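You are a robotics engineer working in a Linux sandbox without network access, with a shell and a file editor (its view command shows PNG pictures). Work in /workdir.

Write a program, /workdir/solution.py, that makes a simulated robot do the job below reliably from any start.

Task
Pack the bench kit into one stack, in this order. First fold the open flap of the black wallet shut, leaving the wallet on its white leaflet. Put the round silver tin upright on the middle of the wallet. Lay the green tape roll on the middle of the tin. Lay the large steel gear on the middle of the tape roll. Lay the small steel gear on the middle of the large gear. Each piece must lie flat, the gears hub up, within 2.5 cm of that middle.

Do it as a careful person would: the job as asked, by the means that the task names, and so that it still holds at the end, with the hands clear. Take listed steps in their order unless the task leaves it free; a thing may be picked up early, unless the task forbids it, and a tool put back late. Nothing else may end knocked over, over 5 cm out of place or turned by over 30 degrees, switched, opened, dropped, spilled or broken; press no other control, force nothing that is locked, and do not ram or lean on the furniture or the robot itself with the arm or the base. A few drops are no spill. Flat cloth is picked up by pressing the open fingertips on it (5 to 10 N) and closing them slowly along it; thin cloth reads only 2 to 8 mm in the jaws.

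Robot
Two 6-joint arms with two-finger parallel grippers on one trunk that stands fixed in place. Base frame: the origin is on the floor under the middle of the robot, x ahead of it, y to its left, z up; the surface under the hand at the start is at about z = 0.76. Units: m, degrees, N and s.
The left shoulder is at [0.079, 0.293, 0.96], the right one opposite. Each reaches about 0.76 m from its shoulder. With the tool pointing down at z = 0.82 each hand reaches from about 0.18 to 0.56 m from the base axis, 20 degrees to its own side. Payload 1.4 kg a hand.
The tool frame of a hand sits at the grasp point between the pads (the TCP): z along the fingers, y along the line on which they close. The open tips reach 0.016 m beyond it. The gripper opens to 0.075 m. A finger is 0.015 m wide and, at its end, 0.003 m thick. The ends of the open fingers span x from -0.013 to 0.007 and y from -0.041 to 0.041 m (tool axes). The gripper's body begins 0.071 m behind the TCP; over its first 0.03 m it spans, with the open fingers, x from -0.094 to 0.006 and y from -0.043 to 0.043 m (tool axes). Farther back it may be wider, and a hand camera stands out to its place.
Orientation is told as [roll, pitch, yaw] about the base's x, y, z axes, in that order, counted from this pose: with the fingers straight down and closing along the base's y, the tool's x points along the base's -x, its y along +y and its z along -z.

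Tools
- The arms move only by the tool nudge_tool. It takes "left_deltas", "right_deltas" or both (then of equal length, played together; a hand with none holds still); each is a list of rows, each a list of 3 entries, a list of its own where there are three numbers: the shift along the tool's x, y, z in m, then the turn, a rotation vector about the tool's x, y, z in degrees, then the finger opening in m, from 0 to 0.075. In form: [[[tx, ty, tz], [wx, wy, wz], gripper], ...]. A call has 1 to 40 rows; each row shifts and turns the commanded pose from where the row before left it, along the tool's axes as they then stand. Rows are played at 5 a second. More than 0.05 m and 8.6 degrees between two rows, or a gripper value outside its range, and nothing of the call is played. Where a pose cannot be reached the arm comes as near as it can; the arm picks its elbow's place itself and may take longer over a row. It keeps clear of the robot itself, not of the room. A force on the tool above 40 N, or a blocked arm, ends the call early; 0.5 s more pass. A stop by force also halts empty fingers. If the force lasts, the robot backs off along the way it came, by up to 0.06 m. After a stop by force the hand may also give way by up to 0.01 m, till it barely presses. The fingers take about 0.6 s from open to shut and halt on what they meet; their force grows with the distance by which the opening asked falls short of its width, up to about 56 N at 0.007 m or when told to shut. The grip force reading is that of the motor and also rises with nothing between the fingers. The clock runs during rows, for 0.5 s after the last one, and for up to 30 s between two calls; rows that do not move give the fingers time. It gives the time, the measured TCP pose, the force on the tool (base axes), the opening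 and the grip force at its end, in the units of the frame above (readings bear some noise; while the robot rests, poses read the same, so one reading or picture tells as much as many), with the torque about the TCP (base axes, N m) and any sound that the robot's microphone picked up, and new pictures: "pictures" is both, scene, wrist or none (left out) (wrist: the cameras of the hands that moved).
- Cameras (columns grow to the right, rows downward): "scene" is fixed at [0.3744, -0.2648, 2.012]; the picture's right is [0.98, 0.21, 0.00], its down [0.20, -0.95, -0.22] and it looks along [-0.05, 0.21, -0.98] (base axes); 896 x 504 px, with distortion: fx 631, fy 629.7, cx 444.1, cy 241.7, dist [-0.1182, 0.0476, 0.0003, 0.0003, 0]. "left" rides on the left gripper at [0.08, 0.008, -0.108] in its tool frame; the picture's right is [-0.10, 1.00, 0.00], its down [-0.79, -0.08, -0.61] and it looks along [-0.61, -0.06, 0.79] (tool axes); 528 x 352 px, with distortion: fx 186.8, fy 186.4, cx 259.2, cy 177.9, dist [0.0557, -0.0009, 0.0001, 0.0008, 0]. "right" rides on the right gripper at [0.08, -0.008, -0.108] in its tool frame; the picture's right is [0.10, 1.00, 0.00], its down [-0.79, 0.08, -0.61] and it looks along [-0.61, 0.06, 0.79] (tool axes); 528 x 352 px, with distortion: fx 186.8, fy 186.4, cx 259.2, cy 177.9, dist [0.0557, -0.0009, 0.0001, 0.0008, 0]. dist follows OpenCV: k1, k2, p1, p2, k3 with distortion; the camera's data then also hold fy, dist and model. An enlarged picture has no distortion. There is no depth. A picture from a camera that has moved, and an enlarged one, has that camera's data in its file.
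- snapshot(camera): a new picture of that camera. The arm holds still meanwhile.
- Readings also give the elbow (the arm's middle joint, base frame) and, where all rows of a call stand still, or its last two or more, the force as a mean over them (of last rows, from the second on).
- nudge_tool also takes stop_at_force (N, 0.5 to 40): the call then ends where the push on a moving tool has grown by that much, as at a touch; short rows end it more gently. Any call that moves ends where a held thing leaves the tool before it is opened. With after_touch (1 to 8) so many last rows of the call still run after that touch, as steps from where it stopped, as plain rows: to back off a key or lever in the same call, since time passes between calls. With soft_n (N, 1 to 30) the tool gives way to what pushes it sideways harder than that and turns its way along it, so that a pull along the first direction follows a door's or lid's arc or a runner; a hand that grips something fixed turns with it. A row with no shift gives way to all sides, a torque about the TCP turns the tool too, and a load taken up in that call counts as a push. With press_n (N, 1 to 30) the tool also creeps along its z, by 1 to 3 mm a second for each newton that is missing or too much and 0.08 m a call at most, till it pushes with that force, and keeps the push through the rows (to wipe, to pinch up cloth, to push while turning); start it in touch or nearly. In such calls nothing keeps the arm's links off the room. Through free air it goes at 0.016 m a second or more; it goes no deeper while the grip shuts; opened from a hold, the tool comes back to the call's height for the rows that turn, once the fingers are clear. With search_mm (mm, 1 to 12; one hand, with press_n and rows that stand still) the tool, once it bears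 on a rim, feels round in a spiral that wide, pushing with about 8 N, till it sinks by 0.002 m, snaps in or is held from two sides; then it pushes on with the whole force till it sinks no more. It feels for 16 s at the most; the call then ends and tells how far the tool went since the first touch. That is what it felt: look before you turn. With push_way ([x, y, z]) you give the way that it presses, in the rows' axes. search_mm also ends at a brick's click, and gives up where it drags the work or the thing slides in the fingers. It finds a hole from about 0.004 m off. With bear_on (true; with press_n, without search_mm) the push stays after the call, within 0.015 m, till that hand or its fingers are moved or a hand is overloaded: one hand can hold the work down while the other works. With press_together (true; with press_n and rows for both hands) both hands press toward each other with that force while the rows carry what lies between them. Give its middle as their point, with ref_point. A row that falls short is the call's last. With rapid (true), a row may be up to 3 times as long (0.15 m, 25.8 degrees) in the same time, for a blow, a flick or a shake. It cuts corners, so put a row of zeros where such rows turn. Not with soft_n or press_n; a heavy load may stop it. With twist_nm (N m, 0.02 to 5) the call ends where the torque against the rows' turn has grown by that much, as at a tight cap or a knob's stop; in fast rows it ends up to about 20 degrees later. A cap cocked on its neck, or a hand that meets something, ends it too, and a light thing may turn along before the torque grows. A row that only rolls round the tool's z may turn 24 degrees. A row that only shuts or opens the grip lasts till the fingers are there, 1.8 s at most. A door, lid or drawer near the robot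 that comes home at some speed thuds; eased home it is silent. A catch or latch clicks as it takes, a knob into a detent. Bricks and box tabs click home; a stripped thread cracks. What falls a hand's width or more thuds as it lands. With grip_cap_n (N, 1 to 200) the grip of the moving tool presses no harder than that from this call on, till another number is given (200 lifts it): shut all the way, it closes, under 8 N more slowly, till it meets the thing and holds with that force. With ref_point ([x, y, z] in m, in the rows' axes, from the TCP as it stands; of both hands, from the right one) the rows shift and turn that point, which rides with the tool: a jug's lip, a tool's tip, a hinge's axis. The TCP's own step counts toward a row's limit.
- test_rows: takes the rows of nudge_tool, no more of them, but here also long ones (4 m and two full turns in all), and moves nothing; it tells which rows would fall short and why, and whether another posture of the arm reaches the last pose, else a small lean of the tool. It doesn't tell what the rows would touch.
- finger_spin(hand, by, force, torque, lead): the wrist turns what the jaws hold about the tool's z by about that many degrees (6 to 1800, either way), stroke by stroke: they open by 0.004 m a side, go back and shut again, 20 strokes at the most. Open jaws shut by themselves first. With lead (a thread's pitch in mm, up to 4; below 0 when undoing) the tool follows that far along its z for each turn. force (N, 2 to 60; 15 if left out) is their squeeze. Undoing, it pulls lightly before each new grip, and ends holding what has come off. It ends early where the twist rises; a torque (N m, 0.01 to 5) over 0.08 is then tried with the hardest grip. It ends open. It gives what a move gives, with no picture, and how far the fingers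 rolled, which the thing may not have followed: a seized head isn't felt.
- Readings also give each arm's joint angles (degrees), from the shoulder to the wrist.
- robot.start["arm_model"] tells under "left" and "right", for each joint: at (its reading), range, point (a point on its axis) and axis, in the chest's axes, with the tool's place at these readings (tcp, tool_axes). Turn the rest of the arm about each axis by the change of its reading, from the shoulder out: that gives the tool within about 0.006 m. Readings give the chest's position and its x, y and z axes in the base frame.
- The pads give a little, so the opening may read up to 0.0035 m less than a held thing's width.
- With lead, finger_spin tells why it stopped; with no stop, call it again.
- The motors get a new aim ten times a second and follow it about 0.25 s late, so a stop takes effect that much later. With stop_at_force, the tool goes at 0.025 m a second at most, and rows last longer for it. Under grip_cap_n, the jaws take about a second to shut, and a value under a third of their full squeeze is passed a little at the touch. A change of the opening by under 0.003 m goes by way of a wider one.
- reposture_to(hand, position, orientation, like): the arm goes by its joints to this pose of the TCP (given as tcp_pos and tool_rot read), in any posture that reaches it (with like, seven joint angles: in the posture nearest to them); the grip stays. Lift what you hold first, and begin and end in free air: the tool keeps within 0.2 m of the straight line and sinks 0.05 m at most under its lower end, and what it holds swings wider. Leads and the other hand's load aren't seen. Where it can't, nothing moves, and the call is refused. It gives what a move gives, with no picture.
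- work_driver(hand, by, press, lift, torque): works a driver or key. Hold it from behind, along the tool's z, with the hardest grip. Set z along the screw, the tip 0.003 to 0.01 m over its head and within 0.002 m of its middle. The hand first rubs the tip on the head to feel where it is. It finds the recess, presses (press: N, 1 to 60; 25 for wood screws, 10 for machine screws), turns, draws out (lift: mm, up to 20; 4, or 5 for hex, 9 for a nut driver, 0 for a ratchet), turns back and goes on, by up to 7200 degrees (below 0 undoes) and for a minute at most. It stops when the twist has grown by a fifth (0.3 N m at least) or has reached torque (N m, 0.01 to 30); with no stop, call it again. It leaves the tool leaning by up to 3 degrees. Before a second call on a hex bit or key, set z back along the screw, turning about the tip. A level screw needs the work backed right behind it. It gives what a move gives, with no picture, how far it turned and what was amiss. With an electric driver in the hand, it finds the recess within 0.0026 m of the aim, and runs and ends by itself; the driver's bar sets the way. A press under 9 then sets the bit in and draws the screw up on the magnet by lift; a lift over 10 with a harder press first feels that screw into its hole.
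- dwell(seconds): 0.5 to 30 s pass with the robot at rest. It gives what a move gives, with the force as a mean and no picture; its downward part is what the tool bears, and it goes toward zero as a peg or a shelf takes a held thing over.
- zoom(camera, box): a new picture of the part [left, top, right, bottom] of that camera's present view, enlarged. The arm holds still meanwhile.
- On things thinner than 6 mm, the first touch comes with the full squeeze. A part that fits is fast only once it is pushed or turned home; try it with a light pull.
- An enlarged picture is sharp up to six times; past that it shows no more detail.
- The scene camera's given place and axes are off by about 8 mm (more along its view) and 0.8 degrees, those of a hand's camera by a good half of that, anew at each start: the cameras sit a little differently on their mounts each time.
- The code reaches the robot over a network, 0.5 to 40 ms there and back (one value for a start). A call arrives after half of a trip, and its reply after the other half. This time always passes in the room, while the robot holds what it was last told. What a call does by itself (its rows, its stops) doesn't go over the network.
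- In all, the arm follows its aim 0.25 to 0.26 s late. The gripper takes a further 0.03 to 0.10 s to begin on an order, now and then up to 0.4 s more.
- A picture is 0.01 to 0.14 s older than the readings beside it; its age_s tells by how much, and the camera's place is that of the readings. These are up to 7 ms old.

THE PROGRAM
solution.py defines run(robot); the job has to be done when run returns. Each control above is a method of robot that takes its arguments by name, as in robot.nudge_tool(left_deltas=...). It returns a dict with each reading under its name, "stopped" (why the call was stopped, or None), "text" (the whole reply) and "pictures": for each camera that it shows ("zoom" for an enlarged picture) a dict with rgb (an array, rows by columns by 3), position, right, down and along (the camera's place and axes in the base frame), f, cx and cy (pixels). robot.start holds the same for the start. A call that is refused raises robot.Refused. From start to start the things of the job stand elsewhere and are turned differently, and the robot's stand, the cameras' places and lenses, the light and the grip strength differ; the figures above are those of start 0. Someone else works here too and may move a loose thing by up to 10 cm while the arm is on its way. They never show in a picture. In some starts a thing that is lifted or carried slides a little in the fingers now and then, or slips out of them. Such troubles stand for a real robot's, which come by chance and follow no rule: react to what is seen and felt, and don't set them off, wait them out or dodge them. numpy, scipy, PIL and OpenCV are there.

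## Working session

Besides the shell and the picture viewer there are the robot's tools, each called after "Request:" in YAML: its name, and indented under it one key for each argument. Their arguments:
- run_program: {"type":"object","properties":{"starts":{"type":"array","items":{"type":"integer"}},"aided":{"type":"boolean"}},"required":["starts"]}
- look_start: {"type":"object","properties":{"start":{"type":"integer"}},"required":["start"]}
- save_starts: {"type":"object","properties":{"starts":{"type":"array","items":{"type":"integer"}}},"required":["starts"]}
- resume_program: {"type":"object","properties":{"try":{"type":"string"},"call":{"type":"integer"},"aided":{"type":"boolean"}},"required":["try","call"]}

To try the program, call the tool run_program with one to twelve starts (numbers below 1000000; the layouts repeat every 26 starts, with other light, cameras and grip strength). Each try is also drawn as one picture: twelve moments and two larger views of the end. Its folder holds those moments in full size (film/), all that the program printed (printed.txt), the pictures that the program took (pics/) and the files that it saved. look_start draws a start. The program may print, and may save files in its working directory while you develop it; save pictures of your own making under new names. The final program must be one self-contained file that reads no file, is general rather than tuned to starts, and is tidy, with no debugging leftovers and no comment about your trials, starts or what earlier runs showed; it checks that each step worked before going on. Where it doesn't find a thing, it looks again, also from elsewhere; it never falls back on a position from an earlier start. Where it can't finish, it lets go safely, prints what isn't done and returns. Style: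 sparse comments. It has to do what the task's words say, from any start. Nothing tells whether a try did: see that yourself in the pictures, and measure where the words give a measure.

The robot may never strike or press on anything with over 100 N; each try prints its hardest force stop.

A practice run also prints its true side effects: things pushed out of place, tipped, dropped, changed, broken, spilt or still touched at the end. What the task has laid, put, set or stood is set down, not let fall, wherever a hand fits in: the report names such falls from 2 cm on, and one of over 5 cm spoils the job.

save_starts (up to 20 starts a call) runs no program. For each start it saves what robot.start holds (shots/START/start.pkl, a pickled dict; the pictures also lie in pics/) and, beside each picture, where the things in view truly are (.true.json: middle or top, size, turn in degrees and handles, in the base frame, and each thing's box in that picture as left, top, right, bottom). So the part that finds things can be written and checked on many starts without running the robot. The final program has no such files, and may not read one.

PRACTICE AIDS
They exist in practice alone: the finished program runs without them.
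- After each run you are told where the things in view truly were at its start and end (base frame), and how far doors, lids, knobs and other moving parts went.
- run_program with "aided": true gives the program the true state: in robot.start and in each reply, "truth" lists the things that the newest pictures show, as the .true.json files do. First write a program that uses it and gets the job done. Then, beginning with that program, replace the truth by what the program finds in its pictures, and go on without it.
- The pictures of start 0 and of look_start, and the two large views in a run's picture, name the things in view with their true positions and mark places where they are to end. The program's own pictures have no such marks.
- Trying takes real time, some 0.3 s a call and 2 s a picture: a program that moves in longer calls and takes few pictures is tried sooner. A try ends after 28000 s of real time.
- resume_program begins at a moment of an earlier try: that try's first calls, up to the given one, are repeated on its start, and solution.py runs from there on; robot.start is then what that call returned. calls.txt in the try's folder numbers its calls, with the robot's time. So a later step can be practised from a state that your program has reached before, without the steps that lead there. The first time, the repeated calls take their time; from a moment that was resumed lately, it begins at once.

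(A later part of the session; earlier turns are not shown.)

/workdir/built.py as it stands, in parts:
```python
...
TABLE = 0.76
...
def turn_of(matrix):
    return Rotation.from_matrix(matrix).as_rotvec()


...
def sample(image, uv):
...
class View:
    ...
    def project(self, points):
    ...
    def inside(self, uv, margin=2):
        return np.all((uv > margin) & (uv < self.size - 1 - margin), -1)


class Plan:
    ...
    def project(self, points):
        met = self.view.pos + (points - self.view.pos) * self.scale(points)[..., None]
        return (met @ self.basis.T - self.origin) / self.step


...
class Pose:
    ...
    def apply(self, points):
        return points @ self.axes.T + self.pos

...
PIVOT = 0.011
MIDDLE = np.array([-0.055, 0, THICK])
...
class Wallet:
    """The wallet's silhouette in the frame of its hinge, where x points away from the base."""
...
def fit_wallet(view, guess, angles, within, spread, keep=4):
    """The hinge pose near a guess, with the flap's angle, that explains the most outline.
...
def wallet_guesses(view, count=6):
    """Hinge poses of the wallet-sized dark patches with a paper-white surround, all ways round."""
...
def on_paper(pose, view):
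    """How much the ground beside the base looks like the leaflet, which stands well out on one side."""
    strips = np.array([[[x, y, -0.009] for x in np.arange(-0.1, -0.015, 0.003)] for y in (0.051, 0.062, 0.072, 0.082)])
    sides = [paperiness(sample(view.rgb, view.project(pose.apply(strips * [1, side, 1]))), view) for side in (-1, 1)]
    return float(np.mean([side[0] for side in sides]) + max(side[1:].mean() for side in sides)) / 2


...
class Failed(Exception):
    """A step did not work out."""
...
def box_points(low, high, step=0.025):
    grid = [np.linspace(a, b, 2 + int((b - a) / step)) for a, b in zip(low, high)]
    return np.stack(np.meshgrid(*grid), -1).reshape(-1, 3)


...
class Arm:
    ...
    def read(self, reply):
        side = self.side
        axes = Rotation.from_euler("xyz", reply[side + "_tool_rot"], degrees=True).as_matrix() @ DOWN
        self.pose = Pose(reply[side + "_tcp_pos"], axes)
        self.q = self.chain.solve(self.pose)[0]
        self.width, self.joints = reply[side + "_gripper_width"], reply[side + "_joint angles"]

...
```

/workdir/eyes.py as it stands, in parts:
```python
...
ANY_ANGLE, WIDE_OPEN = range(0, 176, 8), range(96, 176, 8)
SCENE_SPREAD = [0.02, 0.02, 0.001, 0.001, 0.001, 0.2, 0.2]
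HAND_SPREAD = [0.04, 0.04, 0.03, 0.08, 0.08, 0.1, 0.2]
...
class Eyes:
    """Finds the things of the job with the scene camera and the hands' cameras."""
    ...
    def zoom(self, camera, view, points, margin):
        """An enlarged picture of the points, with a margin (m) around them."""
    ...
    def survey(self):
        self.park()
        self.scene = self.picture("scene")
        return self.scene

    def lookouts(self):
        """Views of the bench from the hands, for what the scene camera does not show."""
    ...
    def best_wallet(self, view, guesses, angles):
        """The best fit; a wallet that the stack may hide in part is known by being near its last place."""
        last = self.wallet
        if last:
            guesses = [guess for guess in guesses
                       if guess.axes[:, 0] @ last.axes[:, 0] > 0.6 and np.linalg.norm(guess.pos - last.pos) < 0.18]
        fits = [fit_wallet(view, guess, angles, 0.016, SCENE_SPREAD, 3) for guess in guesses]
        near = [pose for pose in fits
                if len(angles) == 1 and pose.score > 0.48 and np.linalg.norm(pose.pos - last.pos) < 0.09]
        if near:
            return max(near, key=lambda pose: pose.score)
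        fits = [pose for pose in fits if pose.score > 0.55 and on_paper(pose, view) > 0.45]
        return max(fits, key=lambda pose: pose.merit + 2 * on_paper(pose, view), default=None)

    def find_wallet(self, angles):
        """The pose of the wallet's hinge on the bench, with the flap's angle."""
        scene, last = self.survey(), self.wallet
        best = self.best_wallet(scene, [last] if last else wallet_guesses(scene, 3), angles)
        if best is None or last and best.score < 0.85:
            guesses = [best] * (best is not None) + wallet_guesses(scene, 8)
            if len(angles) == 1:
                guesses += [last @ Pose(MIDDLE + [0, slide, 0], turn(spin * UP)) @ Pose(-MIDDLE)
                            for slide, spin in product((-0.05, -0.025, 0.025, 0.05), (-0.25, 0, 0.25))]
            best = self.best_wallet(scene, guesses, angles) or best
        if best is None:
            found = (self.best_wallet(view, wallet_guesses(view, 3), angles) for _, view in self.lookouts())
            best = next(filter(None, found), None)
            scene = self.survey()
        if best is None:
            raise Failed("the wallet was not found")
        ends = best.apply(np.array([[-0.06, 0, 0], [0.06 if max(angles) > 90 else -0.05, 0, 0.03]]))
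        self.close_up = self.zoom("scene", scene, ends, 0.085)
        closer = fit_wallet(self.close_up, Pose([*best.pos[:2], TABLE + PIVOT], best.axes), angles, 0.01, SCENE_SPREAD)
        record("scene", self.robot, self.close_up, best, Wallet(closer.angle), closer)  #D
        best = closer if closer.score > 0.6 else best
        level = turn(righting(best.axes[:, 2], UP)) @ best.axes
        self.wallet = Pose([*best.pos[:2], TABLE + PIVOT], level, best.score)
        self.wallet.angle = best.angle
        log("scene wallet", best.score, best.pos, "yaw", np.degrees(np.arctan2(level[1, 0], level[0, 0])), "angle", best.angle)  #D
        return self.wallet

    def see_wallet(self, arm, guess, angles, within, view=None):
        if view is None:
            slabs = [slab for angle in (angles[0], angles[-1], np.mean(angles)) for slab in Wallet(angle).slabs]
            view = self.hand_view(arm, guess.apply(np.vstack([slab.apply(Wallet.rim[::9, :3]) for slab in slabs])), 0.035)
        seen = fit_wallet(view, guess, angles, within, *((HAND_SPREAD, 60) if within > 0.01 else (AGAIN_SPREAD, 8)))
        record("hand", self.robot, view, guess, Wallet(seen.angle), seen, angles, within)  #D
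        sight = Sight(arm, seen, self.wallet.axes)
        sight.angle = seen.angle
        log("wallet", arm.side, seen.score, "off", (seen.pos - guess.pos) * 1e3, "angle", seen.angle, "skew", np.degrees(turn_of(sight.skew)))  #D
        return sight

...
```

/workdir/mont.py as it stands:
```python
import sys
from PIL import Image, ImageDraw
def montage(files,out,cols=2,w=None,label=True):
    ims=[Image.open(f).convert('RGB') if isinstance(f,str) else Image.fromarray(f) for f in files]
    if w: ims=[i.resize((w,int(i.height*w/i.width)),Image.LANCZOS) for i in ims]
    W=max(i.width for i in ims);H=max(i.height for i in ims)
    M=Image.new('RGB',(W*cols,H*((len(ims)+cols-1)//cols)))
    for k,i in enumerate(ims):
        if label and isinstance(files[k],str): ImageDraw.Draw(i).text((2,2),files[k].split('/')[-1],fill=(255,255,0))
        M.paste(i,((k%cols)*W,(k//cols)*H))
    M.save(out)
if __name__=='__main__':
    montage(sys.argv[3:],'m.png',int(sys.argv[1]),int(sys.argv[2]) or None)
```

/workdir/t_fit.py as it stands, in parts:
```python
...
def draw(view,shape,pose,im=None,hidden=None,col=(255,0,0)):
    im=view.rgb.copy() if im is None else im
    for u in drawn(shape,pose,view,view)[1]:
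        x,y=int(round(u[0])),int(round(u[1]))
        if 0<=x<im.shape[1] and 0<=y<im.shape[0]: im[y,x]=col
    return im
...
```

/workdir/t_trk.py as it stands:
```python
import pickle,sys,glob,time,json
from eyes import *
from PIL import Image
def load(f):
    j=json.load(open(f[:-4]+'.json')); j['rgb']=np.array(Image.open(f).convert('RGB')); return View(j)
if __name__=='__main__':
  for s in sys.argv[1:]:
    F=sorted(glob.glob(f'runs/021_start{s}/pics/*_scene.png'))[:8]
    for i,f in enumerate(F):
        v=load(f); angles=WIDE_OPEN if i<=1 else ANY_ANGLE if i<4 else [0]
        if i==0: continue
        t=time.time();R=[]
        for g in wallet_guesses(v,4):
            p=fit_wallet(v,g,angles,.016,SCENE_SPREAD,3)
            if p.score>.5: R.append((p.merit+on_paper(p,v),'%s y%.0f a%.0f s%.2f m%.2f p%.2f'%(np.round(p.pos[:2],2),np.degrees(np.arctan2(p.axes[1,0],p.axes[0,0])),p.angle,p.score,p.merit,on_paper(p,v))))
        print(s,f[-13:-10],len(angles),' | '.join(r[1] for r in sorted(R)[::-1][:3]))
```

```bash
cd /workdir && awk '$2>190 && $2<540' runs/052_start174/calls.txt | awk '{printf "%s:%s:%s ", $1,$2,substr($4,1,4)}'; echo; ls runs/052_start174/pics/*.png | xargs -n1 basename | tr '\n' ' '
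```

```text
116:191.4:nudg 117:192.5:dwel 118:193.5:dwel 119:201.3:nudg 120:201.3:snap 121:203.5:repo 122:209.0:nudg 123:209.8:nudg 124:210.8:dwel 125:212.5:nudg 126:213.6:dwel 127:213.6:zoom 128:217.9:nudg 129:218.7:nudg 130:219.7:dwel 131:221.7:nudg 132:222.7:dwel 133:222.7:zoom 134:226.4:nudg 135:227.2:nudg 136:228.2:dwel 137:230.2:nudg 138:231.2:dwel 139:231.2:zoom 140:234.7:nudg 141:235.5:repo 142:241.0:nudg 143:241.8:nudg 144:242.8:dwel 145:244.6:nudg 146:245.6:dwel 147:245.6:zoom 148:253.5:nudg 149:253.5:snap 150:253.6:zoom 151:254.9:repo 152:260.2:nudg 153:261.4:nudg 154:262.4:dwel 155:265.3:nudg 156:266.4:dwel 157:266.4:zoom 158:271.0:nudg 159:272.1:nudg 160:273.2:dwel 161:274.3:nudg 162:275.4:dwel 163:276.4:dwel 164:277.5:nudg 165:278.6:dwel 166:279.5:nudg 167:280.6:dwel 168:281.6:dwel 169:283.1:nudg 170:284.2:dwel 171:285.9:nudg 172:287.0:dwel 173:288.1:nudg 174:289.1:dwel 175:290.1:nudg 176:290.8:nudg 177:291.7:nudg 178:292.4:nudg 179:295.6:nudg 180:297.5:nudg 181:298.5:dwel 182:306.3:nudg 183:306.3:snap 184:308.5:repo 185:314.1:nudg 186:315.0:nudg 187:316.1:dwel 188:318.0:nudg 189:319.0:dwel 190:319.1:zoom 191:323.9:nudg 192:324.6:nudg 193:325.6:dwel 194:327.6:nudg 195:328.6:dwel 196:328.7:zoom 197:331.9:nudg 198:332.6:nudg 199:333.6:dwel 200:335.6:nudg 201:336.6:dwel 202:336.6:zoom 203:339.5:nudg 204:340.3:repo 205:345.8:nudg 206:346.6:nudg 207:347.6:dwel 208:349.6:nudg 209:350.6:dwel 210:350.6:zoom 211:358.6:nudg 212:358.6:snap 213:358.6:zoom 214:359.9:repo 215:365.3:nudg 216:366.2:nudg 217:367.3:dwel 218:369.5:nudg 219:370.6:dwel 220:370.6:zoom 221:375.8:nudg 222:376.9:nudg 223:377.9:dwel 224:379.1:nudg 225:380.1:dwel 226:381.1:nudg 227:382.1:dwel 228:383.2:nudg 229:384.3:dwel 230:386.2:nudg 231:387.3:dwel 232:389.0:nudg 233:390.1:dwel 234:391.2:nudg 235:392.2:dwel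 236:393.0:nudg 237:393.9:nudg 238:394.7:nudg 239:395.4:nudg 240:396.1:nudg 241:399.1:nudg 242:401.4:nudg 243:402.5:dwel 244:410.2:nudg 245:410.3:snap 246:412.5:repo 247:418.1:nudg 248:418.8:nudg 249:419.8:dwel 250:421.6:nudg 251:422.6:dwel 252:422.6:zoom 253:427.5:nudg 254:428.2:nudg 255:429.3:dwel 256:431.2:nudg 257:432.3:dwel 258:432.3:zoom 259:435.5:nudg 260:436.2:nudg 261:437.3:dwel 262:439.2:nudg 263:440.3:dwel 264:440.3:zoom 265:443.8:nudg 266:444.6:repo 267:450.1:nudg 268:450.8:nudg 269:451.9:dwel 270:453.6:nudg 271:454.7:dwel 272:454.7:zoom 273:462.4:nudg 274:462.4:snap 275:462.5:zoom 276:463.7:repo 277:469.1:nudg 278:470.0:nudg 279:471.1:dwel 280:473.8:nudg 281:474.8:dwel 282:474.9:zoom 283:483.0:nudg 284:483.0:snap 285:484.1:zoom 286:484.3:zoom 287:484.9:test 288:485.6:repo 289:492.4:nudg 290:493.5:nudg 291:494.4:nudg 292:495.4:nudg 293:497.1:nudg 294:497.1:zoom 295:500.9:nudg 296:502.0:dwel 297:502.0:zoom 298:503.3:nudg 299:504.3:nudg 300:505.6:nudg 301:506.3:nudg 302:507.5:nudg 303:508.4:nudg 304:509.2:nudg 305:510.5:nudg 306:511.8:nudg 307:512.9:dwel 308:520.8:nudg 309:521.9:dwel 310:521.9:zoom 311:525.0:nudg 312:526.1:dwel 313:526.1:zoom 314:527.2:nudg 315:528.1:nudg 316:529.1:nudg 317:530.0:nudg 318:531.0:nudg 319:531.0:zoom 320:532.3:nudg 321:535.5:nudg 322:536.6:nudg 323:537.7:dwel 
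000_left.png 000_right.png 000_scene.png 004_left.png 005_zoom.png 006_right.png 007_zoom.png 008_scene.png 009_zoom.png 017_zoom.png 029_zoom.png 068_zoom.png 106_scene.png 107_zoom.png 115_zoom.png 143_scene.png 151_zoom.png 157_zoom.png 164_zoom.png 173_zoom.png 175_scene.png 176_zoom.png 183_zoom.png 212_scene.png 219_zoom.png 226_zoom.png 232_zoom.png 241_zoom.png 243_scene.png 244_zoom.png 251_zoom.png 278_scene.png 285_zoom.png 292_zoom.png 298_zoom.png 306_zoom.png 309_scene.png 310_zoom.png 317_zoom.png 319_scene.png 320_zoom.png 321_zoom.png 329_zoom.png 332_zoom.png 346_zoom.png 349_zoom.png 355_zoom.png 362_scene.png 363_zoom.png 364_zoom.png 378_zoom.png 381_zoom.png 393_zoom.png 395_zoom.png 405_zoom.png 411_scene.png 412_zoom.png 413_zoom.png 428_zoom.png 431_zoom.png 441_zoom.png 444_zoom.png 451_zoom.png 457_scene.png 458_zoom.png 459_zoom.png 473_zoom.png 475_zoom.png 482_zoom.png 484_zoom.png 490_zoom.png 496_scene.png 497_zoom.png 
```

```bash
cd /workdir && P=runs/052_start174/pics; python3 mont.py 3 1500 $P/143_scene.png $P/176_zoom.png $P/183_zoom.png $P/212_scene.png $P/244_zoom.png $P/251_zoom.png $P/278_scene.png $P/310_zoom.png $P/317_zoom.png; cat t_w8.py; cat t_cal.py | head -20
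```

```text
import eyes,time
from eyes import *
from t_trk import load
np.set_printoptions(precision=3,suppress=True,linewidth=200)
eyes.record=lambda *a:None
for f,last,yaw in (('045_start145/pics/312',[.625,.047],75.9),('045_start145/pics/255',[.625,.047],75.9),('045_start114/pics/332',[.495,-.053],-164.1),('045_start157/pics/382',[.679,-.037],-74.3)):
    v=load(f'runs/{f}_scene.png'); W=Pose([*last,TABLE+PIVOT],turn(np.radians(yaw)*UP))
    E=Eyes(None,[]); E.wallet=W; E.survey=lambda:v; E.zoom=lambda *a:v; t=time.time()
    try: p=E.find_wallet([0])
    except Failed as e: print(f,e); continue
    print(f,W.local(p.apply(MIDDLE))[:2]-MIDDLE[:2],'turn %.0f'%np.degrees(turn_of(p.axes@W.axes.T)[2]),'score %.2f paper %.2f'%(p.score,on_paper(p,v)),'%.1fs'%(time.time()-t))
import json, sys, glob, numpy as np
from PIL import Image
import vis
from vis import *
from lib0 import rot, start
from t_fit import draw
np.set_printoptions(precision=2,suppress=True)
def load(path):
    d=json.load(open(path+'.json')); d['rgb']=np.array(Image.open(path+'.png').convert('RGB')); return View(d)
def hand_of(view, side):
    s=1 if side=='left' else -1
    r=start(0); v0=View(r['pictures'][side]); H=Pose(r[side+'_tcp_pos'],rot(r[side+'_tool_rot']))
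    cam=H.inverse()@Pose(v0.pos,v0.axes)
    return Pose(view.pos,view.axes)@cam.inverse()
if __name__=='__main__':
    for run in sorted(glob.glob('runs/03[2-9]_*/pics/')):
        for side,n in (('left','006'),('right','008')):
            try: v=load(run+n+'_zoom')
            except Exception as e: continue
            H=hand_of(v,side); p=locate_fingers(v,H,.075)
```

View /workdir/m.png

```text
read_image /workdir/m.png failed: ret.returncode=1, ret.stderr=b'convert: the picture is 4500x3015 pixels; each side may be at most 4096\n'
```

```bash
cd /workdir && P=runs/052_start174/pics; python3 mont.py 3 500 $P/143_scene.png $P/176_zoom.png $P/183_zoom.png $P/212_scene.png $P/244_zoom.png $P/251_zoom.png $P/278_scene.png $P/310_zoom.png $P/317_zoom.png
```

```text
(no output)
```

View /workdir/m.png

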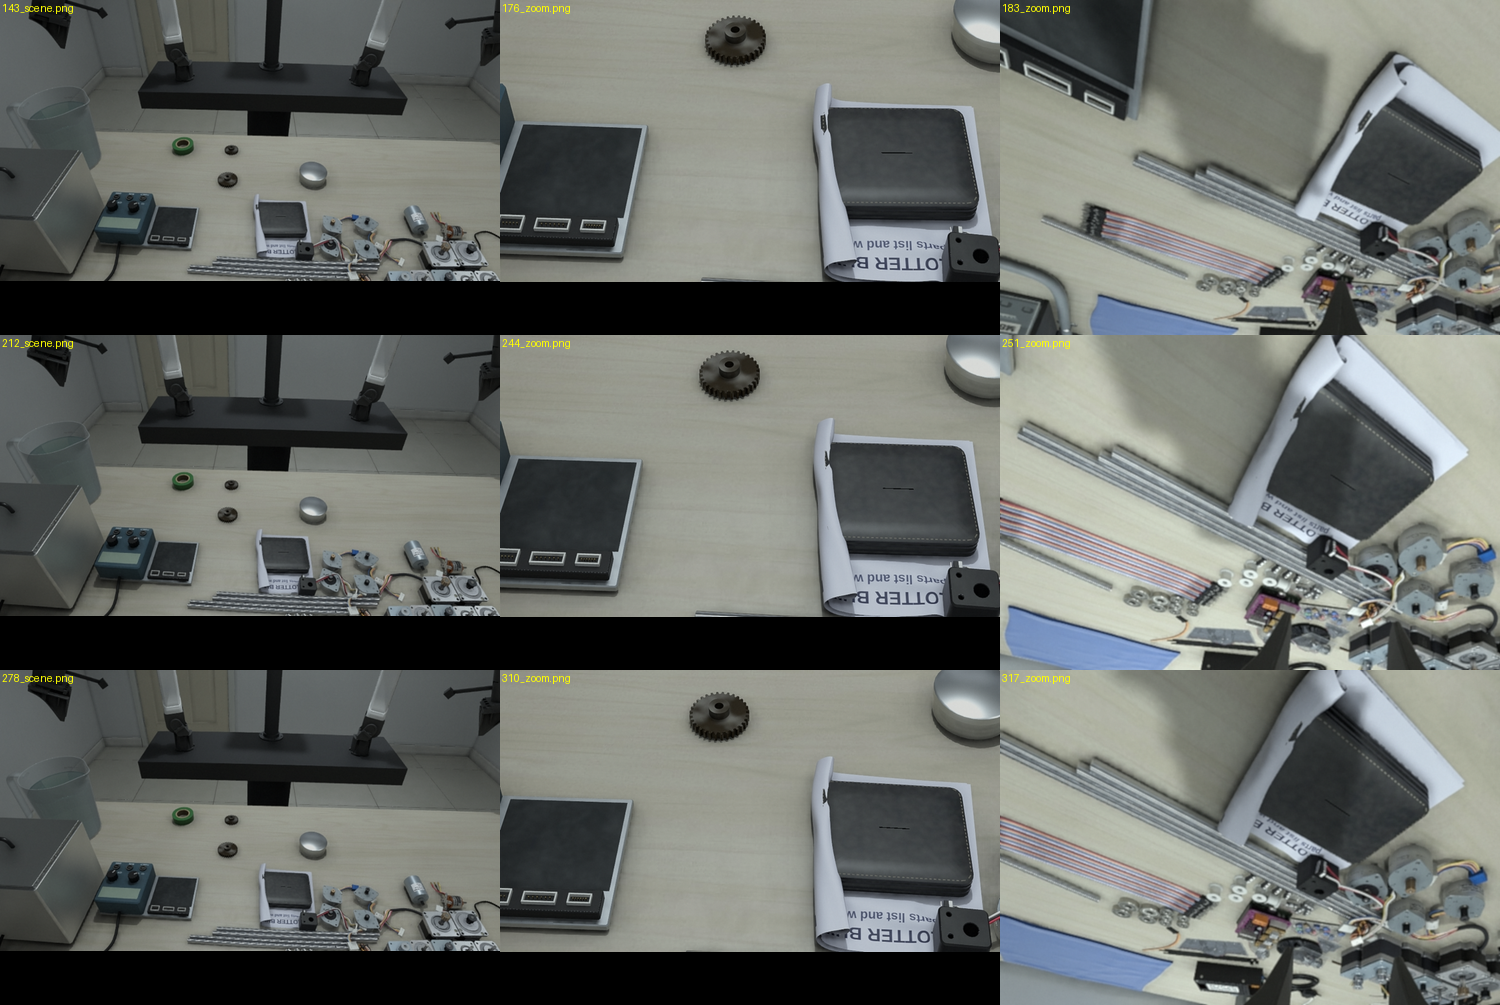

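```bash
cd /workdir && cat > t_174.py <<'EOF'
import eyes,time
from eyes import *
from t_trk import load
np.set_printoptions(precision=3,suppress=True,linewidth=200)
eyes.record=lambda *a:None
P='runs/052_start174/pics/'
E=Eyes(None,[])
v=load(P+'008_scene.png'); z=load(P+'009_zoom.png'); z.tint=v.tint
E.survey=lambda:v; E.zoom=lambda *a:z
W=E.find_wallet(WIDE_OPEN); print(W.pos,W.angle,W.score,on_paper(W,v))
for s,zz in (('106','107'),('143','176'),('212','244'),('278','310')):
    v=load(P+s+'_scene.png'); z=load(P+zz+'_zoom.png'); z.tint=v.tint
    p=fit_wallet(v,W,ANY_ANGLE,0.016,SCENE_SPREAD,3)
    print(s,p.pos,'ang %.0f score %.2f paper %.2f merit %.2f'%(p.angle,p.score,on_paper(p,v),p.merit))
    for g in wallet_guesses(v,8):
        if g.axes[:,0]@W.axes[:,0]>.6 and np.linalg.norm(g.pos-W.pos)<.18:
            p=fit_wallet(v,g,ANY_ANGLE,0.016,SCENE_SPREAD,3); print('   ',p.pos,'ang %.0f score %.2f paper %.2f merit %.2f'%(p.angle,p.score,on_paper(p,v),p.merit))
    p=fit_wallet(z,Pose([*p.pos[:2],TABLE+PIVOT],p.axes),ANY_ANGLE,0.01,SCENE_SPREAD); print('  zoom',p.pos,'ang %.0f score %.2f paper %.2f'%(p.angle,p.score,on_paper(p,z)))
EOF
python3 t_174.py
```

```text
scene wallet 0.853 [ 0.563 -0.049  0.771] yaw -86.8 angle 150.0
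[ 0.563 -0.049  0.771] 149.96030924226494 0.8530153393901969 0.6439603567123413
106 [ 0.563 -0.049  0.771] ang 32 score 0.99 paper 0.50 merit 0.64
    [ 0.564 -0.049  0.771] ang 32 score 0.99 paper 0.51 merit 0.64
  zoom [ 0.568 -0.048  0.771] ang 35 score 0.93 paper 0.41
143 [ 0.565 -0.048  0.771] ang 0 score 0.97 paper 0.45 merit 0.55
    [ 0.565 -0.048  0.771] ang 0 score 0.97 paper 0.44 merit 0.55
  zoom [ 0.565 -0.047  0.771] ang 0 score 0.91 paper 0.38
212 [ 0.566 -0.042  0.771] ang 0 score 0.93 paper 0.46 merit 0.50
    [ 0.566 -0.042  0.771] ang 0 score 0.93 paper 0.45 merit 0.51
  zoom [ 0.566 -0.041  0.771] ang 0 score 0.92 paper 0.41
278 [ 0.563 -0.036  0.771] ang 0 score 0.95 paper 0.44 merit 0.52
    [ 0.563 -0.036  0.771] ang 0 score 0.94 paper 0.44 merit 0.51
  zoom [ 0.564 -0.035  0.771] ang 0 score 0.92 paper 0.40
```

```bash
cd /workdir && cat >> t_174.py <<'EOF'
from t_fit import draw
from PIL import Image
ims=[]
for s,h in (('143','183'),('212','251'),('278','317')):
    v=load(P+s+'_scene.png'); p=fit_wallet(v,W,ANY_ANGLE,0.016,SCENE_SPREAD,3)
    g=Pose([*p.pos[:2],TABLE+PIVOT],p.axes)
    hv=load(P+h+'_zoom.png')
    q=fit_wallet(hv,g,ANY_ANGLE,0.05,HAND_SPREAD,60)
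    print(h,q.pos-g.pos,np.degrees(turn_of(q.axes@g.axes.T)),'ang %.1f score %.2f merit %.2f'%(q.angle,q.score,q.merit))
    Image.fromarray(draw(hv,Wallet(q.angle),q)).save(f'/tmp/h{h}.png')
    q=fit_wallet(hv,g,[0],0.05,HAND_SPREAD,60)
    print('   shut',q.pos-g.pos,np.degrees(turn_of(q.axes@g.axes.T)),'ang %.1f score %.2f merit %.2f'%(q.angle,q.score,q.merit))
EOF
python3 t_174.py | tail -6; python3 mont.py 3 528 /tmp/h183.png /tmp/h251.png /tmp/h317.png
```

```text
183 [ 0.006 -0.016 -0.014] [-3.207  3.621 -3.397] ang 0.0 score 0.99 merit 0.54
   shut [ 0.006 -0.015 -0.014] [-3.491  3.514 -3.52 ] ang 0.0 score 1.00 merit 0.55
251 [ 0.008 -0.016 -0.009] [-4.395  2.857 -2.013] ang 0.0 score 1.00 merit 0.56
   shut [ 0.008 -0.015 -0.009] [-4.581  2.894 -2.128] ang 0.0 score 1.00 merit 0.56
317 [ 0.006 -0.017 -0.012] [-3.878  3.666 -2.573] ang 0.0 score 0.99 merit 0.55
   shut [ 0.006 -0.017 -0.012] [-4.055  3.716 -2.646] ang 0.0 score 0.99 merit 0.54
```

View /workdir/m.png

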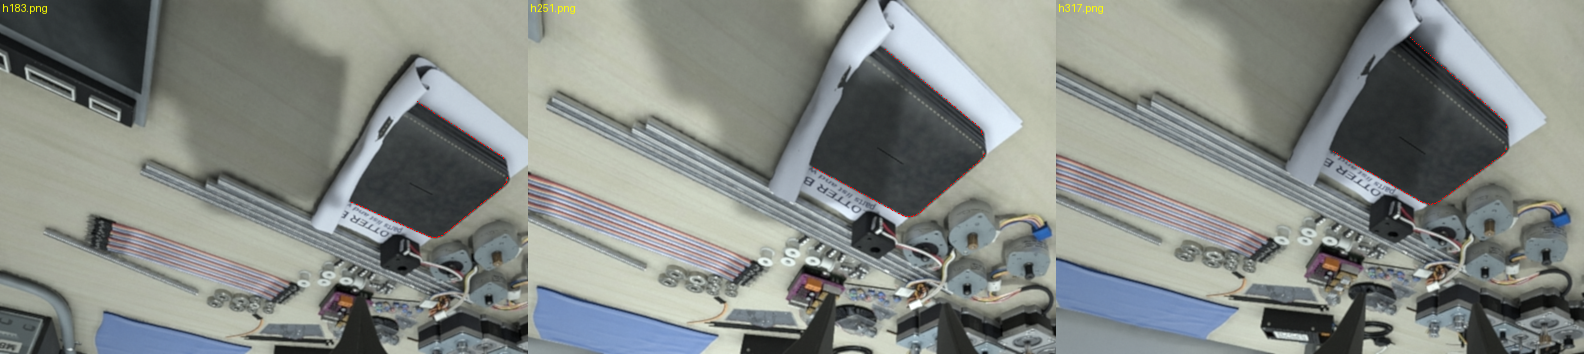

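```bash
cd /workdir && cat > t_174b.py <<'EOF'
import eyes,time
from eyes import *
from t_trk import load
np.set_printoptions(precision=3,suppress=True,linewidth=200)
eyes.record=lambda *a:None; eyes.log=lambda *a:None
P='runs/052_start174/pics/'
E=Eyes(None,[])
v=load(P+'008_scene.png'); z=load(P+'009_zoom.png'); z.tint=v.tint
E.survey=lambda:v; E.zoom=lambda *a:z
W=E.find_wallet(WIDE_OPEN); print('home',W.apply(MIDDLE))
for h,s,zz in (('173','175','176'),('241','243','244'),('306','309','310')):
    hv=load(P+h+'_zoom.png'); v=load(P+s+'_scene.png'); z=load(P+zz+'_zoom.png'); z.tint=v.tint
    b=E.best_wallet(hv,wallet_guesses(hv,3),ANY_ANGLE)
    print(h,'hand',b and (b.apply(MIDDLE)-W.apply(MIDDLE),b.angle,b.score))
    if b:
      for within in (0.01,0.04):
        p=fit_wallet(z,Pose([*b.pos[:2],TABLE+PIVOT],b.axes),ANY_ANGLE,within,SCENE_SPREAD); print('  zoom',within,p.apply(MIDDLE)-W.apply(MIDDLE),'ang %.0f score %.2f'%(p.angle,p.score))
EOF
python3 t_174b.py
cat > t_pap.py <<'EOF'
import eyes,time,glob,sys
from eyes import *
from t_trk import load
from multiprocessing import Pool
eyes.record=lambda *a:None; eyes.log=lambda *a:None
def f(d):
    v=load(d+'/pics/008_scene.png')
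    fits=[fit_wallet(v,g,WIDE_OPEN,0.016,SCENE_SPREAD,3) for g in wallet_guesses(v,3)]
    fits=sorted([(p.merit+2*on_paper(p,v),p.score,on_paper(p,v),p.pos) for p in fits if p.score>.55],key=lambda t:-t[0])
    other=[t for t in fits if np.linalg.norm(t[3]-fits[0][3])>.13]
    return d,[np.round(t[1:3],2).tolist() for t in fits[:1]+other[:1]]
import os
ds=[d for d in sorted(glob.glob('runs/03[78]_*')+glob.glob('runs/045_*')+glob.glob('runs/05[12]_*')) if os.path.exists(d+'/pics/008_scene.png')]
with Pool(os.cpu_count()) as p: r=p.map(f,ds)
for d,x in sorted(r,key=lambda t:t[1][0][1] if t[1] else 0)[:10]: print(d,x)
print('others',sorted([x[1] for d,x in r if len(x)>1],key=lambda t:-t[1])[:8]); print(len(r))
EOF
nproc; timeout 550 python3 t_pap.py
```

```text
home [0.56  0.005 0.78 ]
173 hand (array([-0.002, -0.047, -0.   ]), 0.0, np.float64(0.8061126375911433))
  zoom 0.01 [ 0.006 -0.038 -0.   ] ang 2 score 0.13
  zoom 0.04 [ 0.006 -0.008 -0.   ] ang 3 score 0.65
241 hand (array([ 0.003, -0.042, -0.   ]), 0.0, np.float64(0.8090641715644997))
  zoom 0.01 [ 0.006 -0.032 -0.   ] ang 1 score 0.15
  zoom 0.04 [ 0.007 -0.003 -0.   ] ang 2 score 0.64
306 hand (array([ 0.   , -0.036, -0.   ]), 0.0, np.float64(0.7952222834907505))
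  zoom 0.01 [ 0.004 -0.023  0.   ] ang 1 score 0.25
  zoom 0.04 [0.005 0.003 0.   ] ang 2 score 0.63
2
runs/045_start159 [[0.79, 0.43]]
runs/052_start174 [[0.99, 0.64], [0.78, 0.2]]
runs/052_start170 [[1.0, 0.74]]
runs/038_start149 [[0.84, 0.88]]
runs/037_start136 [[0.87, 0.89], [0.65, 0.06]]
runs/038_start152 [[0.95, 0.89]]
runs/051_start110 [[0.89, 0.89], [0.72, 0.11]]
runs/051_start167 [[0.99, 0.9]]
runs/052_start180 [[0.98, 0.92]]
runs/037_start141 [[1.0, 0.95], [0.59, 0.31]]
others [[0.59, 0.31], [0.63, 0.26], [0.56, 0.21], [0.78, 0.2], [0.62, 0.15], [0.72, 0.11], [0.65, 0.06]]
15
```

```bash
cd /workdir && sed -i "s#v=load(d+'/pics/008_scene.png')#v=load(sorted(glob.glob(d+'/pics/*_scene.png'))[1])#; s# if os.path.exists(d+'/pics/008_scene.png')##" t_pap.py && timeout 570 python3 t_pap.py; grep -m3 "scene wallet" runs/045_start159/log.txt; ls runs/045_start159/pics/*.png | head -16 | xargs -n1 basename | tr '\n' ' '
```

```text
runs/045_start159 [[0.79, 0.43]]
runs/052_start173 [[0.97, 0.62]]
runs/052_start174 [[0.99, 0.64], [0.78, 0.2]]
runs/051_start165 [[0.87, 0.69]]
runs/037_start140 [[1.0, 0.74], [0.59, 0.1]]
runs/052_start170 [[1.0, 0.74]]
runs/038_start146 [[0.83, 0.75]]
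runs/052_start179 [[1.0, 0.75], [0.67, 0.12]]
runs/038_start148 [[1.0, 0.8], [0.63, 0.04]]
runs/051_start166 [[1.0, 0.81], [0.64, 0.18]]
others [[0.62, 0.39], [0.64, 0.34], [0.64, 0.34], [0.64, 0.34], [0.59, 0.31], [0.78, 0.29], [0.69, 0.27], [0.63, 0.26]]
60
scene wallet 0.766 [ 0.62  -0.071  0.771] yaw -77.9 angle 163.5
scene wallet 0.979 [ 0.612 -0.071  0.771] yaw -86.5 angle 34.3
scene wallet 0.956 [ 0.609 -0.062  0.771] yaw -90.2 angle 0.0
000_left.png 000_right.png 000_scene.png 004_left.png 005_zoom.png 006_right.png 007_zoom.png 008_scene.png 017_zoom.png 024_zoom.png 031_zoom.png 041_zoom.png 050_zoom.png 057_zoom.png 060_scene.png 061_scene.png 
```

```bash
cd /workdir && python3 - <<'EOF'
p='eyes.py'; s=open(p).read()
old='''        fits = [pose for pose in fits if pose.score > 0.55 and on_paper(pose, view) > 0.45]
'''
new='''        fits = [pose for pose in fits if pose.score > 0.55 and on_paper(pose, view) > (0.35 if pose.score > 0.75 else 0.45)]
'''
assert old in s; s=s.replace(old,new)
i=s.index('    def find_wallet'); print(s[i:s.index('    def see_wallet')])
open(p,'w').write(s)
EOF
```

```text
    def find_wallet(self, angles):
        """The pose of the wallet's hinge on the bench, with the flap's angle."""
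        scene, last = self.survey(), self.wallet
        best = self.best_wallet(scene, [last] if last else wallet_guesses(scene, 3), angles)
        if best is None or last and best.score < 0.85:
            guesses = [best] * (best is not None) + wallet_guesses(scene, 8)
            if len(angles) == 1:
                guesses += [last @ Pose(MIDDLE + [0, slide, 0], turn(spin * UP)) @ Pose(-MIDDLE)
                            for slide, spin in product((-0.05, -0.025, 0.025, 0.05), (-0.25, 0, 0.25))]
            best = self.best_wallet(scene, guesses, angles) or best
        if best is None:
            found = (self.best_wallet(view, wallet_guesses(view, 3), angles) for _, view in self.lookouts())
            best = next(filter(None, found), None)
            scene = self.survey()
        if best is None:
            raise Failed("the wallet was not found")
        ends = best.apply(np.array([[-0.06, 0, 0], [0.06 if max(angles) > 90 else -0.05, 0, 0.03]]))
        self.close_up = self.zoom("scene", scene, ends, 0.085)
        closer = fit_wallet(self.close_up, Pose([*best.pos[:2], TABLE + PIVOT], best.axes), angles, 0.01, SCENE_SPREAD)
        record("scene", self.robot, self.close_up, best, Wallet(closer.angle), closer)  #D
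        best = closer if closer.score > 0.6 else best
        level = turn(righting(best.axes[:, 2], UP)) @ best.axes
        self.wallet = Pose([*best.pos[:2], TABLE + PIVOT], level, best.score)
        self.wallet.angle = best.angle
        log("scene wallet", best.score, best.pos, "yaw", np.degrees(np.arctan2(level[1, 0], level[0, 0])), "angle", best.angle)  #D
        return self.wallet
```

```bash
cd /workdir && python3 - <<'EOF'
p='eyes.py'; s=open(p).read()
old='''        if best is None:
            found = (self.best_wallet(view, wallet_guesses(view, 3), angles) for _, view in self.lookouts())
            best = next(filter(None, found), None)
            scene = self.survey()
        if best is None:
            raise Failed("the wallet was not found")
        ends ='''
new='''        best = best or self.seek_wallet(angles)
        ends ='''
assert old in s; s=s.replace(old,new)
old='''        self.close_up = self.zoom("scene", scene, ends, 0.085)'''
new='''        self.close_up = self.zoom("scene", self.scene, ends, 0.085)'''
assert old in s; s=s.replace(old,new)
old='''    def find_wallet(self, angles):'''
new='''    def seek_wallet(self, angles):
        """Look for the wallet from the hands, then for the same thing in the scene picture, which places it better."""
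        found = (self.best_wallet(view, wallet_guesses(view, 3), angles) for _, view in self.lookouts())
        best = next(filter(None, found), None)
        scene = self.survey()
        if best is None:
            raise Failed("the wallet was not found")
        guesses = [best @ Pose([x, y, 0]) for x, y in product((-0.03, 0, 0.03), repeat=2)]
        again = max((fit_wallet(scene, guess, angles, 0.022, SCENE_SPREAD, 3) for guess in guesses), key=lambda p: p.merit)
        return again if again.score > 0.7 else best

    def find_wallet(self, angles):'''
s=s.replace(old,new)
open(p,'w').write(s)
EOF
cat > t_174c.py <<'EOF'
import eyes,time
from eyes import *
from t_trk import load
np.set_printoptions(precision=3,suppress=True,linewidth=200)
eyes.record=lambda *a:None; eyes.log=lambda *a:None
P='runs/052_start174/pics/'
E=Eyes(None,[])
v=load(P+'008_scene.png'); z=load(P+'009_zoom.png'); z.tint=v.tint
E.survey=lambda:v; E.zoom=lambda *a:z
W=E.find_wallet(WIDE_OPEN); print('home',W.apply(MIDDLE))
for h,s,zz in (('173','175','176'),('241','243','244'),('306','309','310')):
    hv=load(P+h+'_zoom.png'); v=load(P+s+'_scene.png'); z=load(P+zz+'_zoom.png'); z.tint=v.tint
    E.wallet=W; E.lookouts=lambda:[(0,hv)]; t=time.time()
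    b=E.seek_wallet(ANY_ANGLE); print(h,'seek',b.apply(MIDDLE)-W.apply(MIDDLE),b.angle,b.score,time.time()-t)
    E.lookouts=None
    b=E.find_wallet(ANY_ANGLE); print(h,'find',b.apply(MIDDLE)-W.apply(MIDDLE),b.angle,b.score)
P='runs/045_start159/pics/'
E=Eyes(None,[]); v=load(P+'061_scene.png'); E.survey=lambda:v; E.zoom=lambda *a:v
for h in ('017','024','031','041','050','057'):
    hv=load(P+h+'_zoom.png'); E.lookouts=lambda:[(0,hv)]
    try: b=E.seek_wallet(WIDE_OPEN); print(h,b.pos,b.angle,b.score)
    except Failed as e: print(h,e)
v=load(P+'008_scene.png'); E.lookouts=None; b=E.find_wallet(WIDE_OPEN); print(b.pos,b.angle,b.score)
EOF
python3 t_174c.py; grep -E "wallet|FAILED" runs/045_start159/log.txt | head
```

```text
home [0.56  0.005 0.78 ]
173 seek [ 0.003  0.002 -0.   ] 0.0 0.9758819552395278 7.705275535583496
173 find [0.004 0.003 0.   ] 0.0 0.9085891397572883
241 seek [ 0.006  0.007 -0.   ] 0.6569262647994657 0.9244133388127639 7.8958704471588135
241 find [0.006 0.008 0.   ] 0.0 0.9193880823313079
306 seek [0.005 0.013 0.   ] 6.031318343945746e-09 0.9373516530802826 7.796260833740234
306 find [0.005 0.014 0.   ] 0.020421341201729226 0.9241472293408308
017 the wallet was not found
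024 the wallet was not found
031 the wallet was not found
041 the wallet was not found
050 the wallet was not found
057 the wallet was not found
[ 0.62  -0.072  0.771] 143.38717486071474 0.7894005353243847
FAILED the wallet was not found
scene wallet 0.766 [ 0.62  -0.071  0.771] yaw -77.9 angle 163.5
wallet right 0.794 off [ 7.5 -8.8  9.4] angle 150.8 skew [-3.3  1.6  1.5]
wallet left 0.76 off [ -7.1 -15.5   8.7] angle 151.2 skew [ 0.9 -3.7  1.7]
wallet right 0.768 off [ -1.4 -10.2  15.3] angle 151.3 skew [-0.6  0.2  3. ]
scene wallet 0.979 [ 0.612 -0.071  0.771] yaw -86.5 angle 34.3
wallet right 0.984 off [ 6.7 -5.5 12.5] angle 35.2 skew [0.4 2.9 2.4]
scene wallet 0.956 [ 0.609 -0.062  0.771] yaw -90.2 angle 0.0
wallet right 0.992 off [ 4.5 -4.2 13.4] angle 0.0 skew [-1.3  2.2  1.2]
scene wallet 0.957 [ 0.609 -0.062  0.771] yaw -90.2 angle 0.0
```

```bash
cd /workdir && P=runs/045_start159/pics; python3 mont.py 3 520 $P/008_scene.png $P/062_zoom.png $P/017_zoom.png $P/024_zoom.png $P/031_zoom.png $P/041_zoom.png $P/050_zoom.png $P/057_zoom.png; cat >> t_174c.py <<'EOF'
W=b
for h in ('017','024','031','041','050','057'):
    hv=load(P+h+'_zoom.png')
    fits=[fit_wallet(hv,g,WIDE_OPEN,0.016,SCENE_SPREAD,3) for g in wallet_guesses(hv,3)]
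    print(h,[(np.round(p.pos[:2]-W.pos[:2],3).tolist(),round(p.score,2),round(on_paper(p,hv),2)) for p in sorted(fits,key=lambda p:-p.score)[:3]])
EOF
python3 t_174c.py | tail -6
```

```text
017 [([-0.197, 0.067], np.float64(0.16), 0.0), ([0.029, 0.049], np.float64(0.07), 0.27), ([-0.138, 0.11], np.float64(0.05), 0.44)]
024 [([-0.04, 0.112], 0.0, 0.02), ([-0.037, 0.113], 0.0, 0.01), ([-0.046, 0.112], 0.0, 0.01)]
031 [([0.065, 0.424], np.float64(-0.18), 0.02), ([-0.203, 0.665], np.float64(-0.22), 0.06), ([-0.282, 0.607], np.float64(-0.26), 0.05)]
041 [([0.017, 0.004], np.float64(0.61), 0.4), ([0.006, 0.11], np.float64(0.46), 0.4), ([0.022, -0.028], np.float64(0.37), 0.36)]
050 [([0.024, -0.006], np.float64(0.58), 0.33), ([0.02, -0.016], np.float64(0.33), 0.06), ([0.026, -0.13], np.float64(0.25), 0.06)]
057 [([-0.094, -0.44], np.float64(0.29), 0.39), ([-0.116, -0.5], np.float64(0.25), 0.49), ([-0.002, -0.453], np.float64(0.21), 0.71)]
```

View /workdir/m.png

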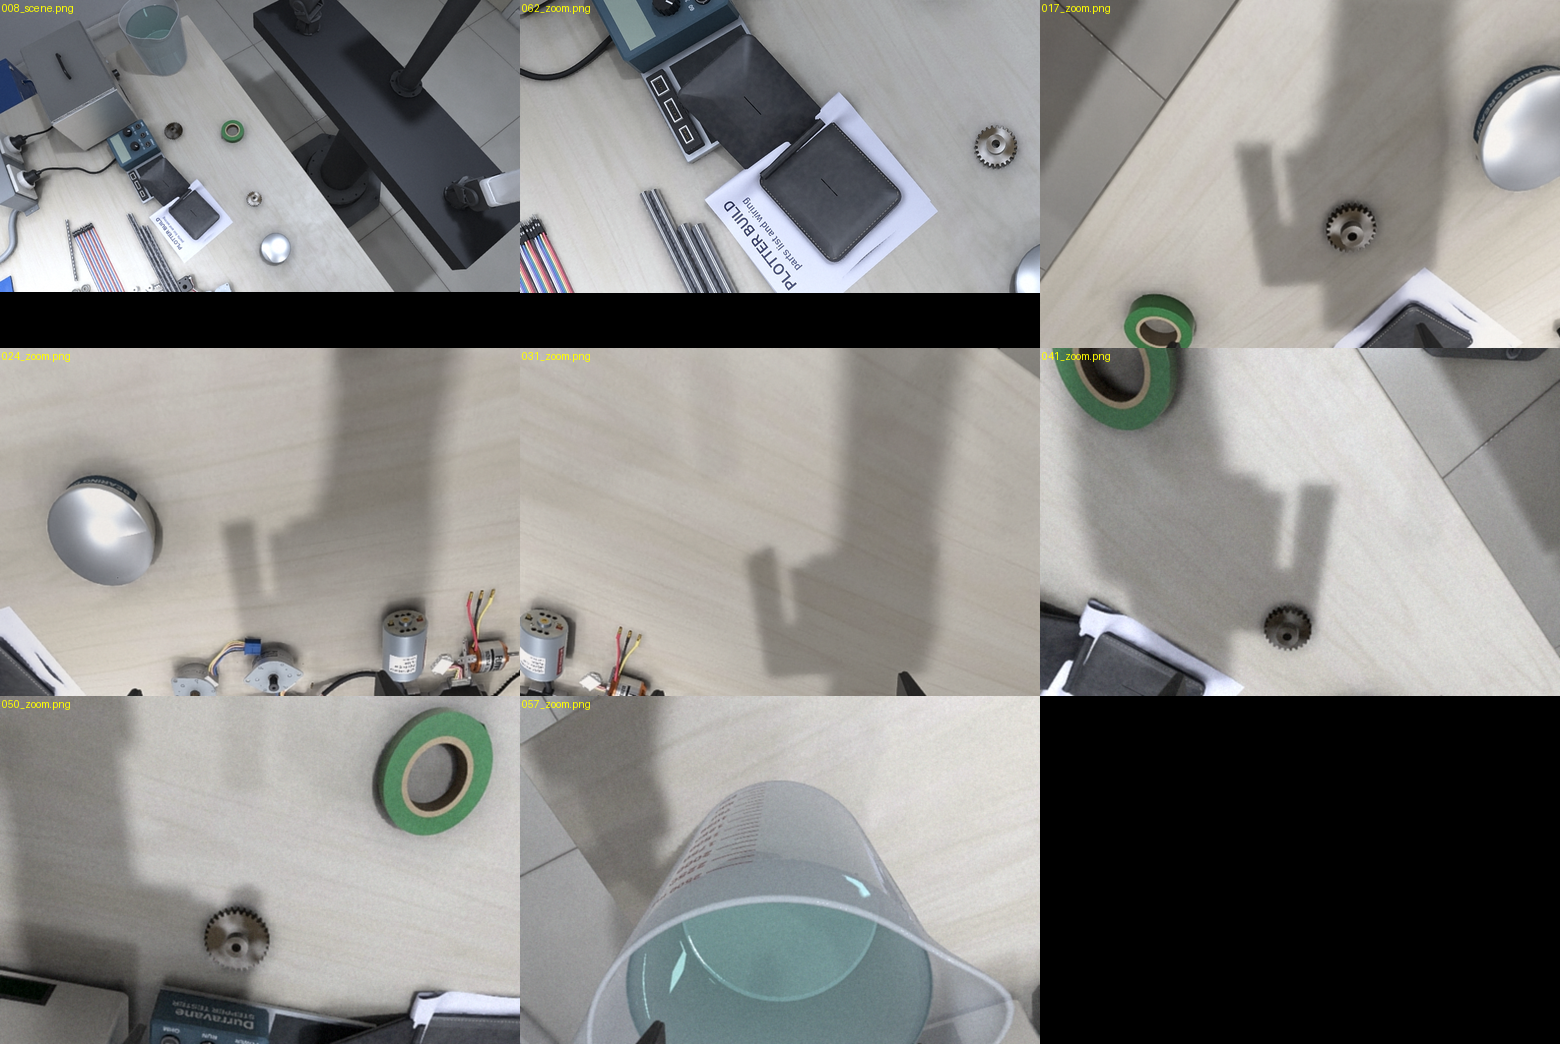

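```bash
cd /workdir && grep -n "tint" *.py | grep -v "^t_\|built\|solution" ; cat > t_pap2.py <<'EOF'
import eyes,time,glob,sys,os
from eyes import *
from t_trk import load
from multiprocessing import Pool
eyes.record=lambda *a:None; eyes.log=lambda *a:None
def bench(v):
    uv=v.project(box_points([0.3,-0.35,TABLE],[0.55,0.35,TABLE],0.012))
    return np.median(sample(v.rgb,uv[v.inside(uv)]),0)+8.0
def f(path):
    v=load(path); out=[]
    for mode in (0,1):
        if mode: v.tint=bench(v)
        fits=[fit_wallet(v,g,WIDE_OPEN,0.016,SCENE_SPREAD,3) for g in wallet_guesses(v,3)]
        fits=sorted([(p.merit+2*on_paper(p,v),p.score,on_paper(p,v),p.pos) for p in fits if p.score>.55],key=lambda t:-t[0])
        other=[t for t in fits if np.linalg.norm(t[3]-fits[0][3])>.13]
        out.append([np.round(t[1:3],2).tolist() for t in fits[:1]+other[:1]]+[fits[0][3]])
    return path,out
ds=[sorted(glob.glob(d+'/pics/*_scene.png'))[1] for d in sorted(glob.glob('runs/03[78]_*')+glob.glob('runs/045_*')+glob.glob('runs/05[12]_*'))]
with Pool(os.cpu_count()) as p: r=p.map(f,ds)
for m in (0,1):
    print('mode',m)
    for d,x in sorted(r,key=lambda t:t[1][m][0][1])[:8]: print(d,x[m][:-1])
    print('others',sorted([x[m][1] for d,x in r if len(x[m])>2],key=lambda t:-t[1])[:10])
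print('max shift',max(np.linalg.norm(x[0][-1]-x[1][-1]) for d,x in r))
EOF
timeout 575 python3 t_pap2.py
```

```text
eyes.py:73:        near.tint = view.tint if camera == "scene" else near.tint
srch.py:29:    red, green, blue = (np.median(sample(view.rgb, uv), 0) + 8.0) / view.tint
vis.py:70:        self.tint = np.median(self.rgb[::8, ::8].reshape(-1, 3), 0) + 8.0
wal.py:129:    colour = np.log((rgb + 8.0) / view.tint).astype(np.float32)
wal.py:137:    light = np.log(np.where(plan.valid, plan.rgb.mean(2) + 8, view.tint.mean())).astype(np.float32)
mode 0
runs/045_start159/pics/008_scene.png [[0.79, 0.43]]
runs/052_start173/pics/009_scene.png [[0.97, 0.62]]
runs/052_start174/pics/008_scene.png [[0.99, 0.64], [0.78, 0.2]]
runs/051_start165/pics/009_scene.png [[0.87, 0.69]]
runs/037_start140/pics/009_scene.png [[1.0, 0.74], [0.59, 0.1]]
runs/052_start170/pics/008_scene.png [[1.0, 0.74]]
runs/038_start146/pics/009_scene.png [[0.83, 0.75]]
runs/052_start179/pics/009_scene.png [[1.0, 0.75], [0.67, 0.12]]
others [[0.62, 0.39], [0.64, 0.34], [0.64, 0.34], [0.64, 0.34], [0.59, 0.31], [0.78, 0.29], [0.69, 0.27], [0.63, 0.26], [0.63, 0.25], [0.55, 0.24]]
mode 1
runs/045_start159/pics/008_scene.png [[0.79, 0.65]]
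runs/051_start165/pics/009_scene.png [[0.87, 0.86]]
runs/052_start174/pics/008_scene.png [[0.99, 0.86], [0.78, 0.2]]
runs/052_start173/pics/009_scene.png [[0.97, 0.87]]
runs/038_start146/pics/009_scene.png [[0.83, 0.92]]
runs/037_start141/pics/008_scene.png [[1.0, 0.94], [0.59, 0.18]]
runs/038_start144/pics/009_scene.png [[1.0, 0.94], [0.55, 0.3]]
runs/045_start144/pics/009_scene.png [[1.0, 0.94], [0.56, 0.3]]
others [[0.64, 0.87], [0.64, 0.87], [0.69, 0.39], [0.78, 0.37], [0.64, 0.36], [0.63, 0.35], [0.55, 0.3], [0.56, 0.3], [0.66, 0.28], [0.63, 0.23]]
max shift 0.00044617777353877586
```

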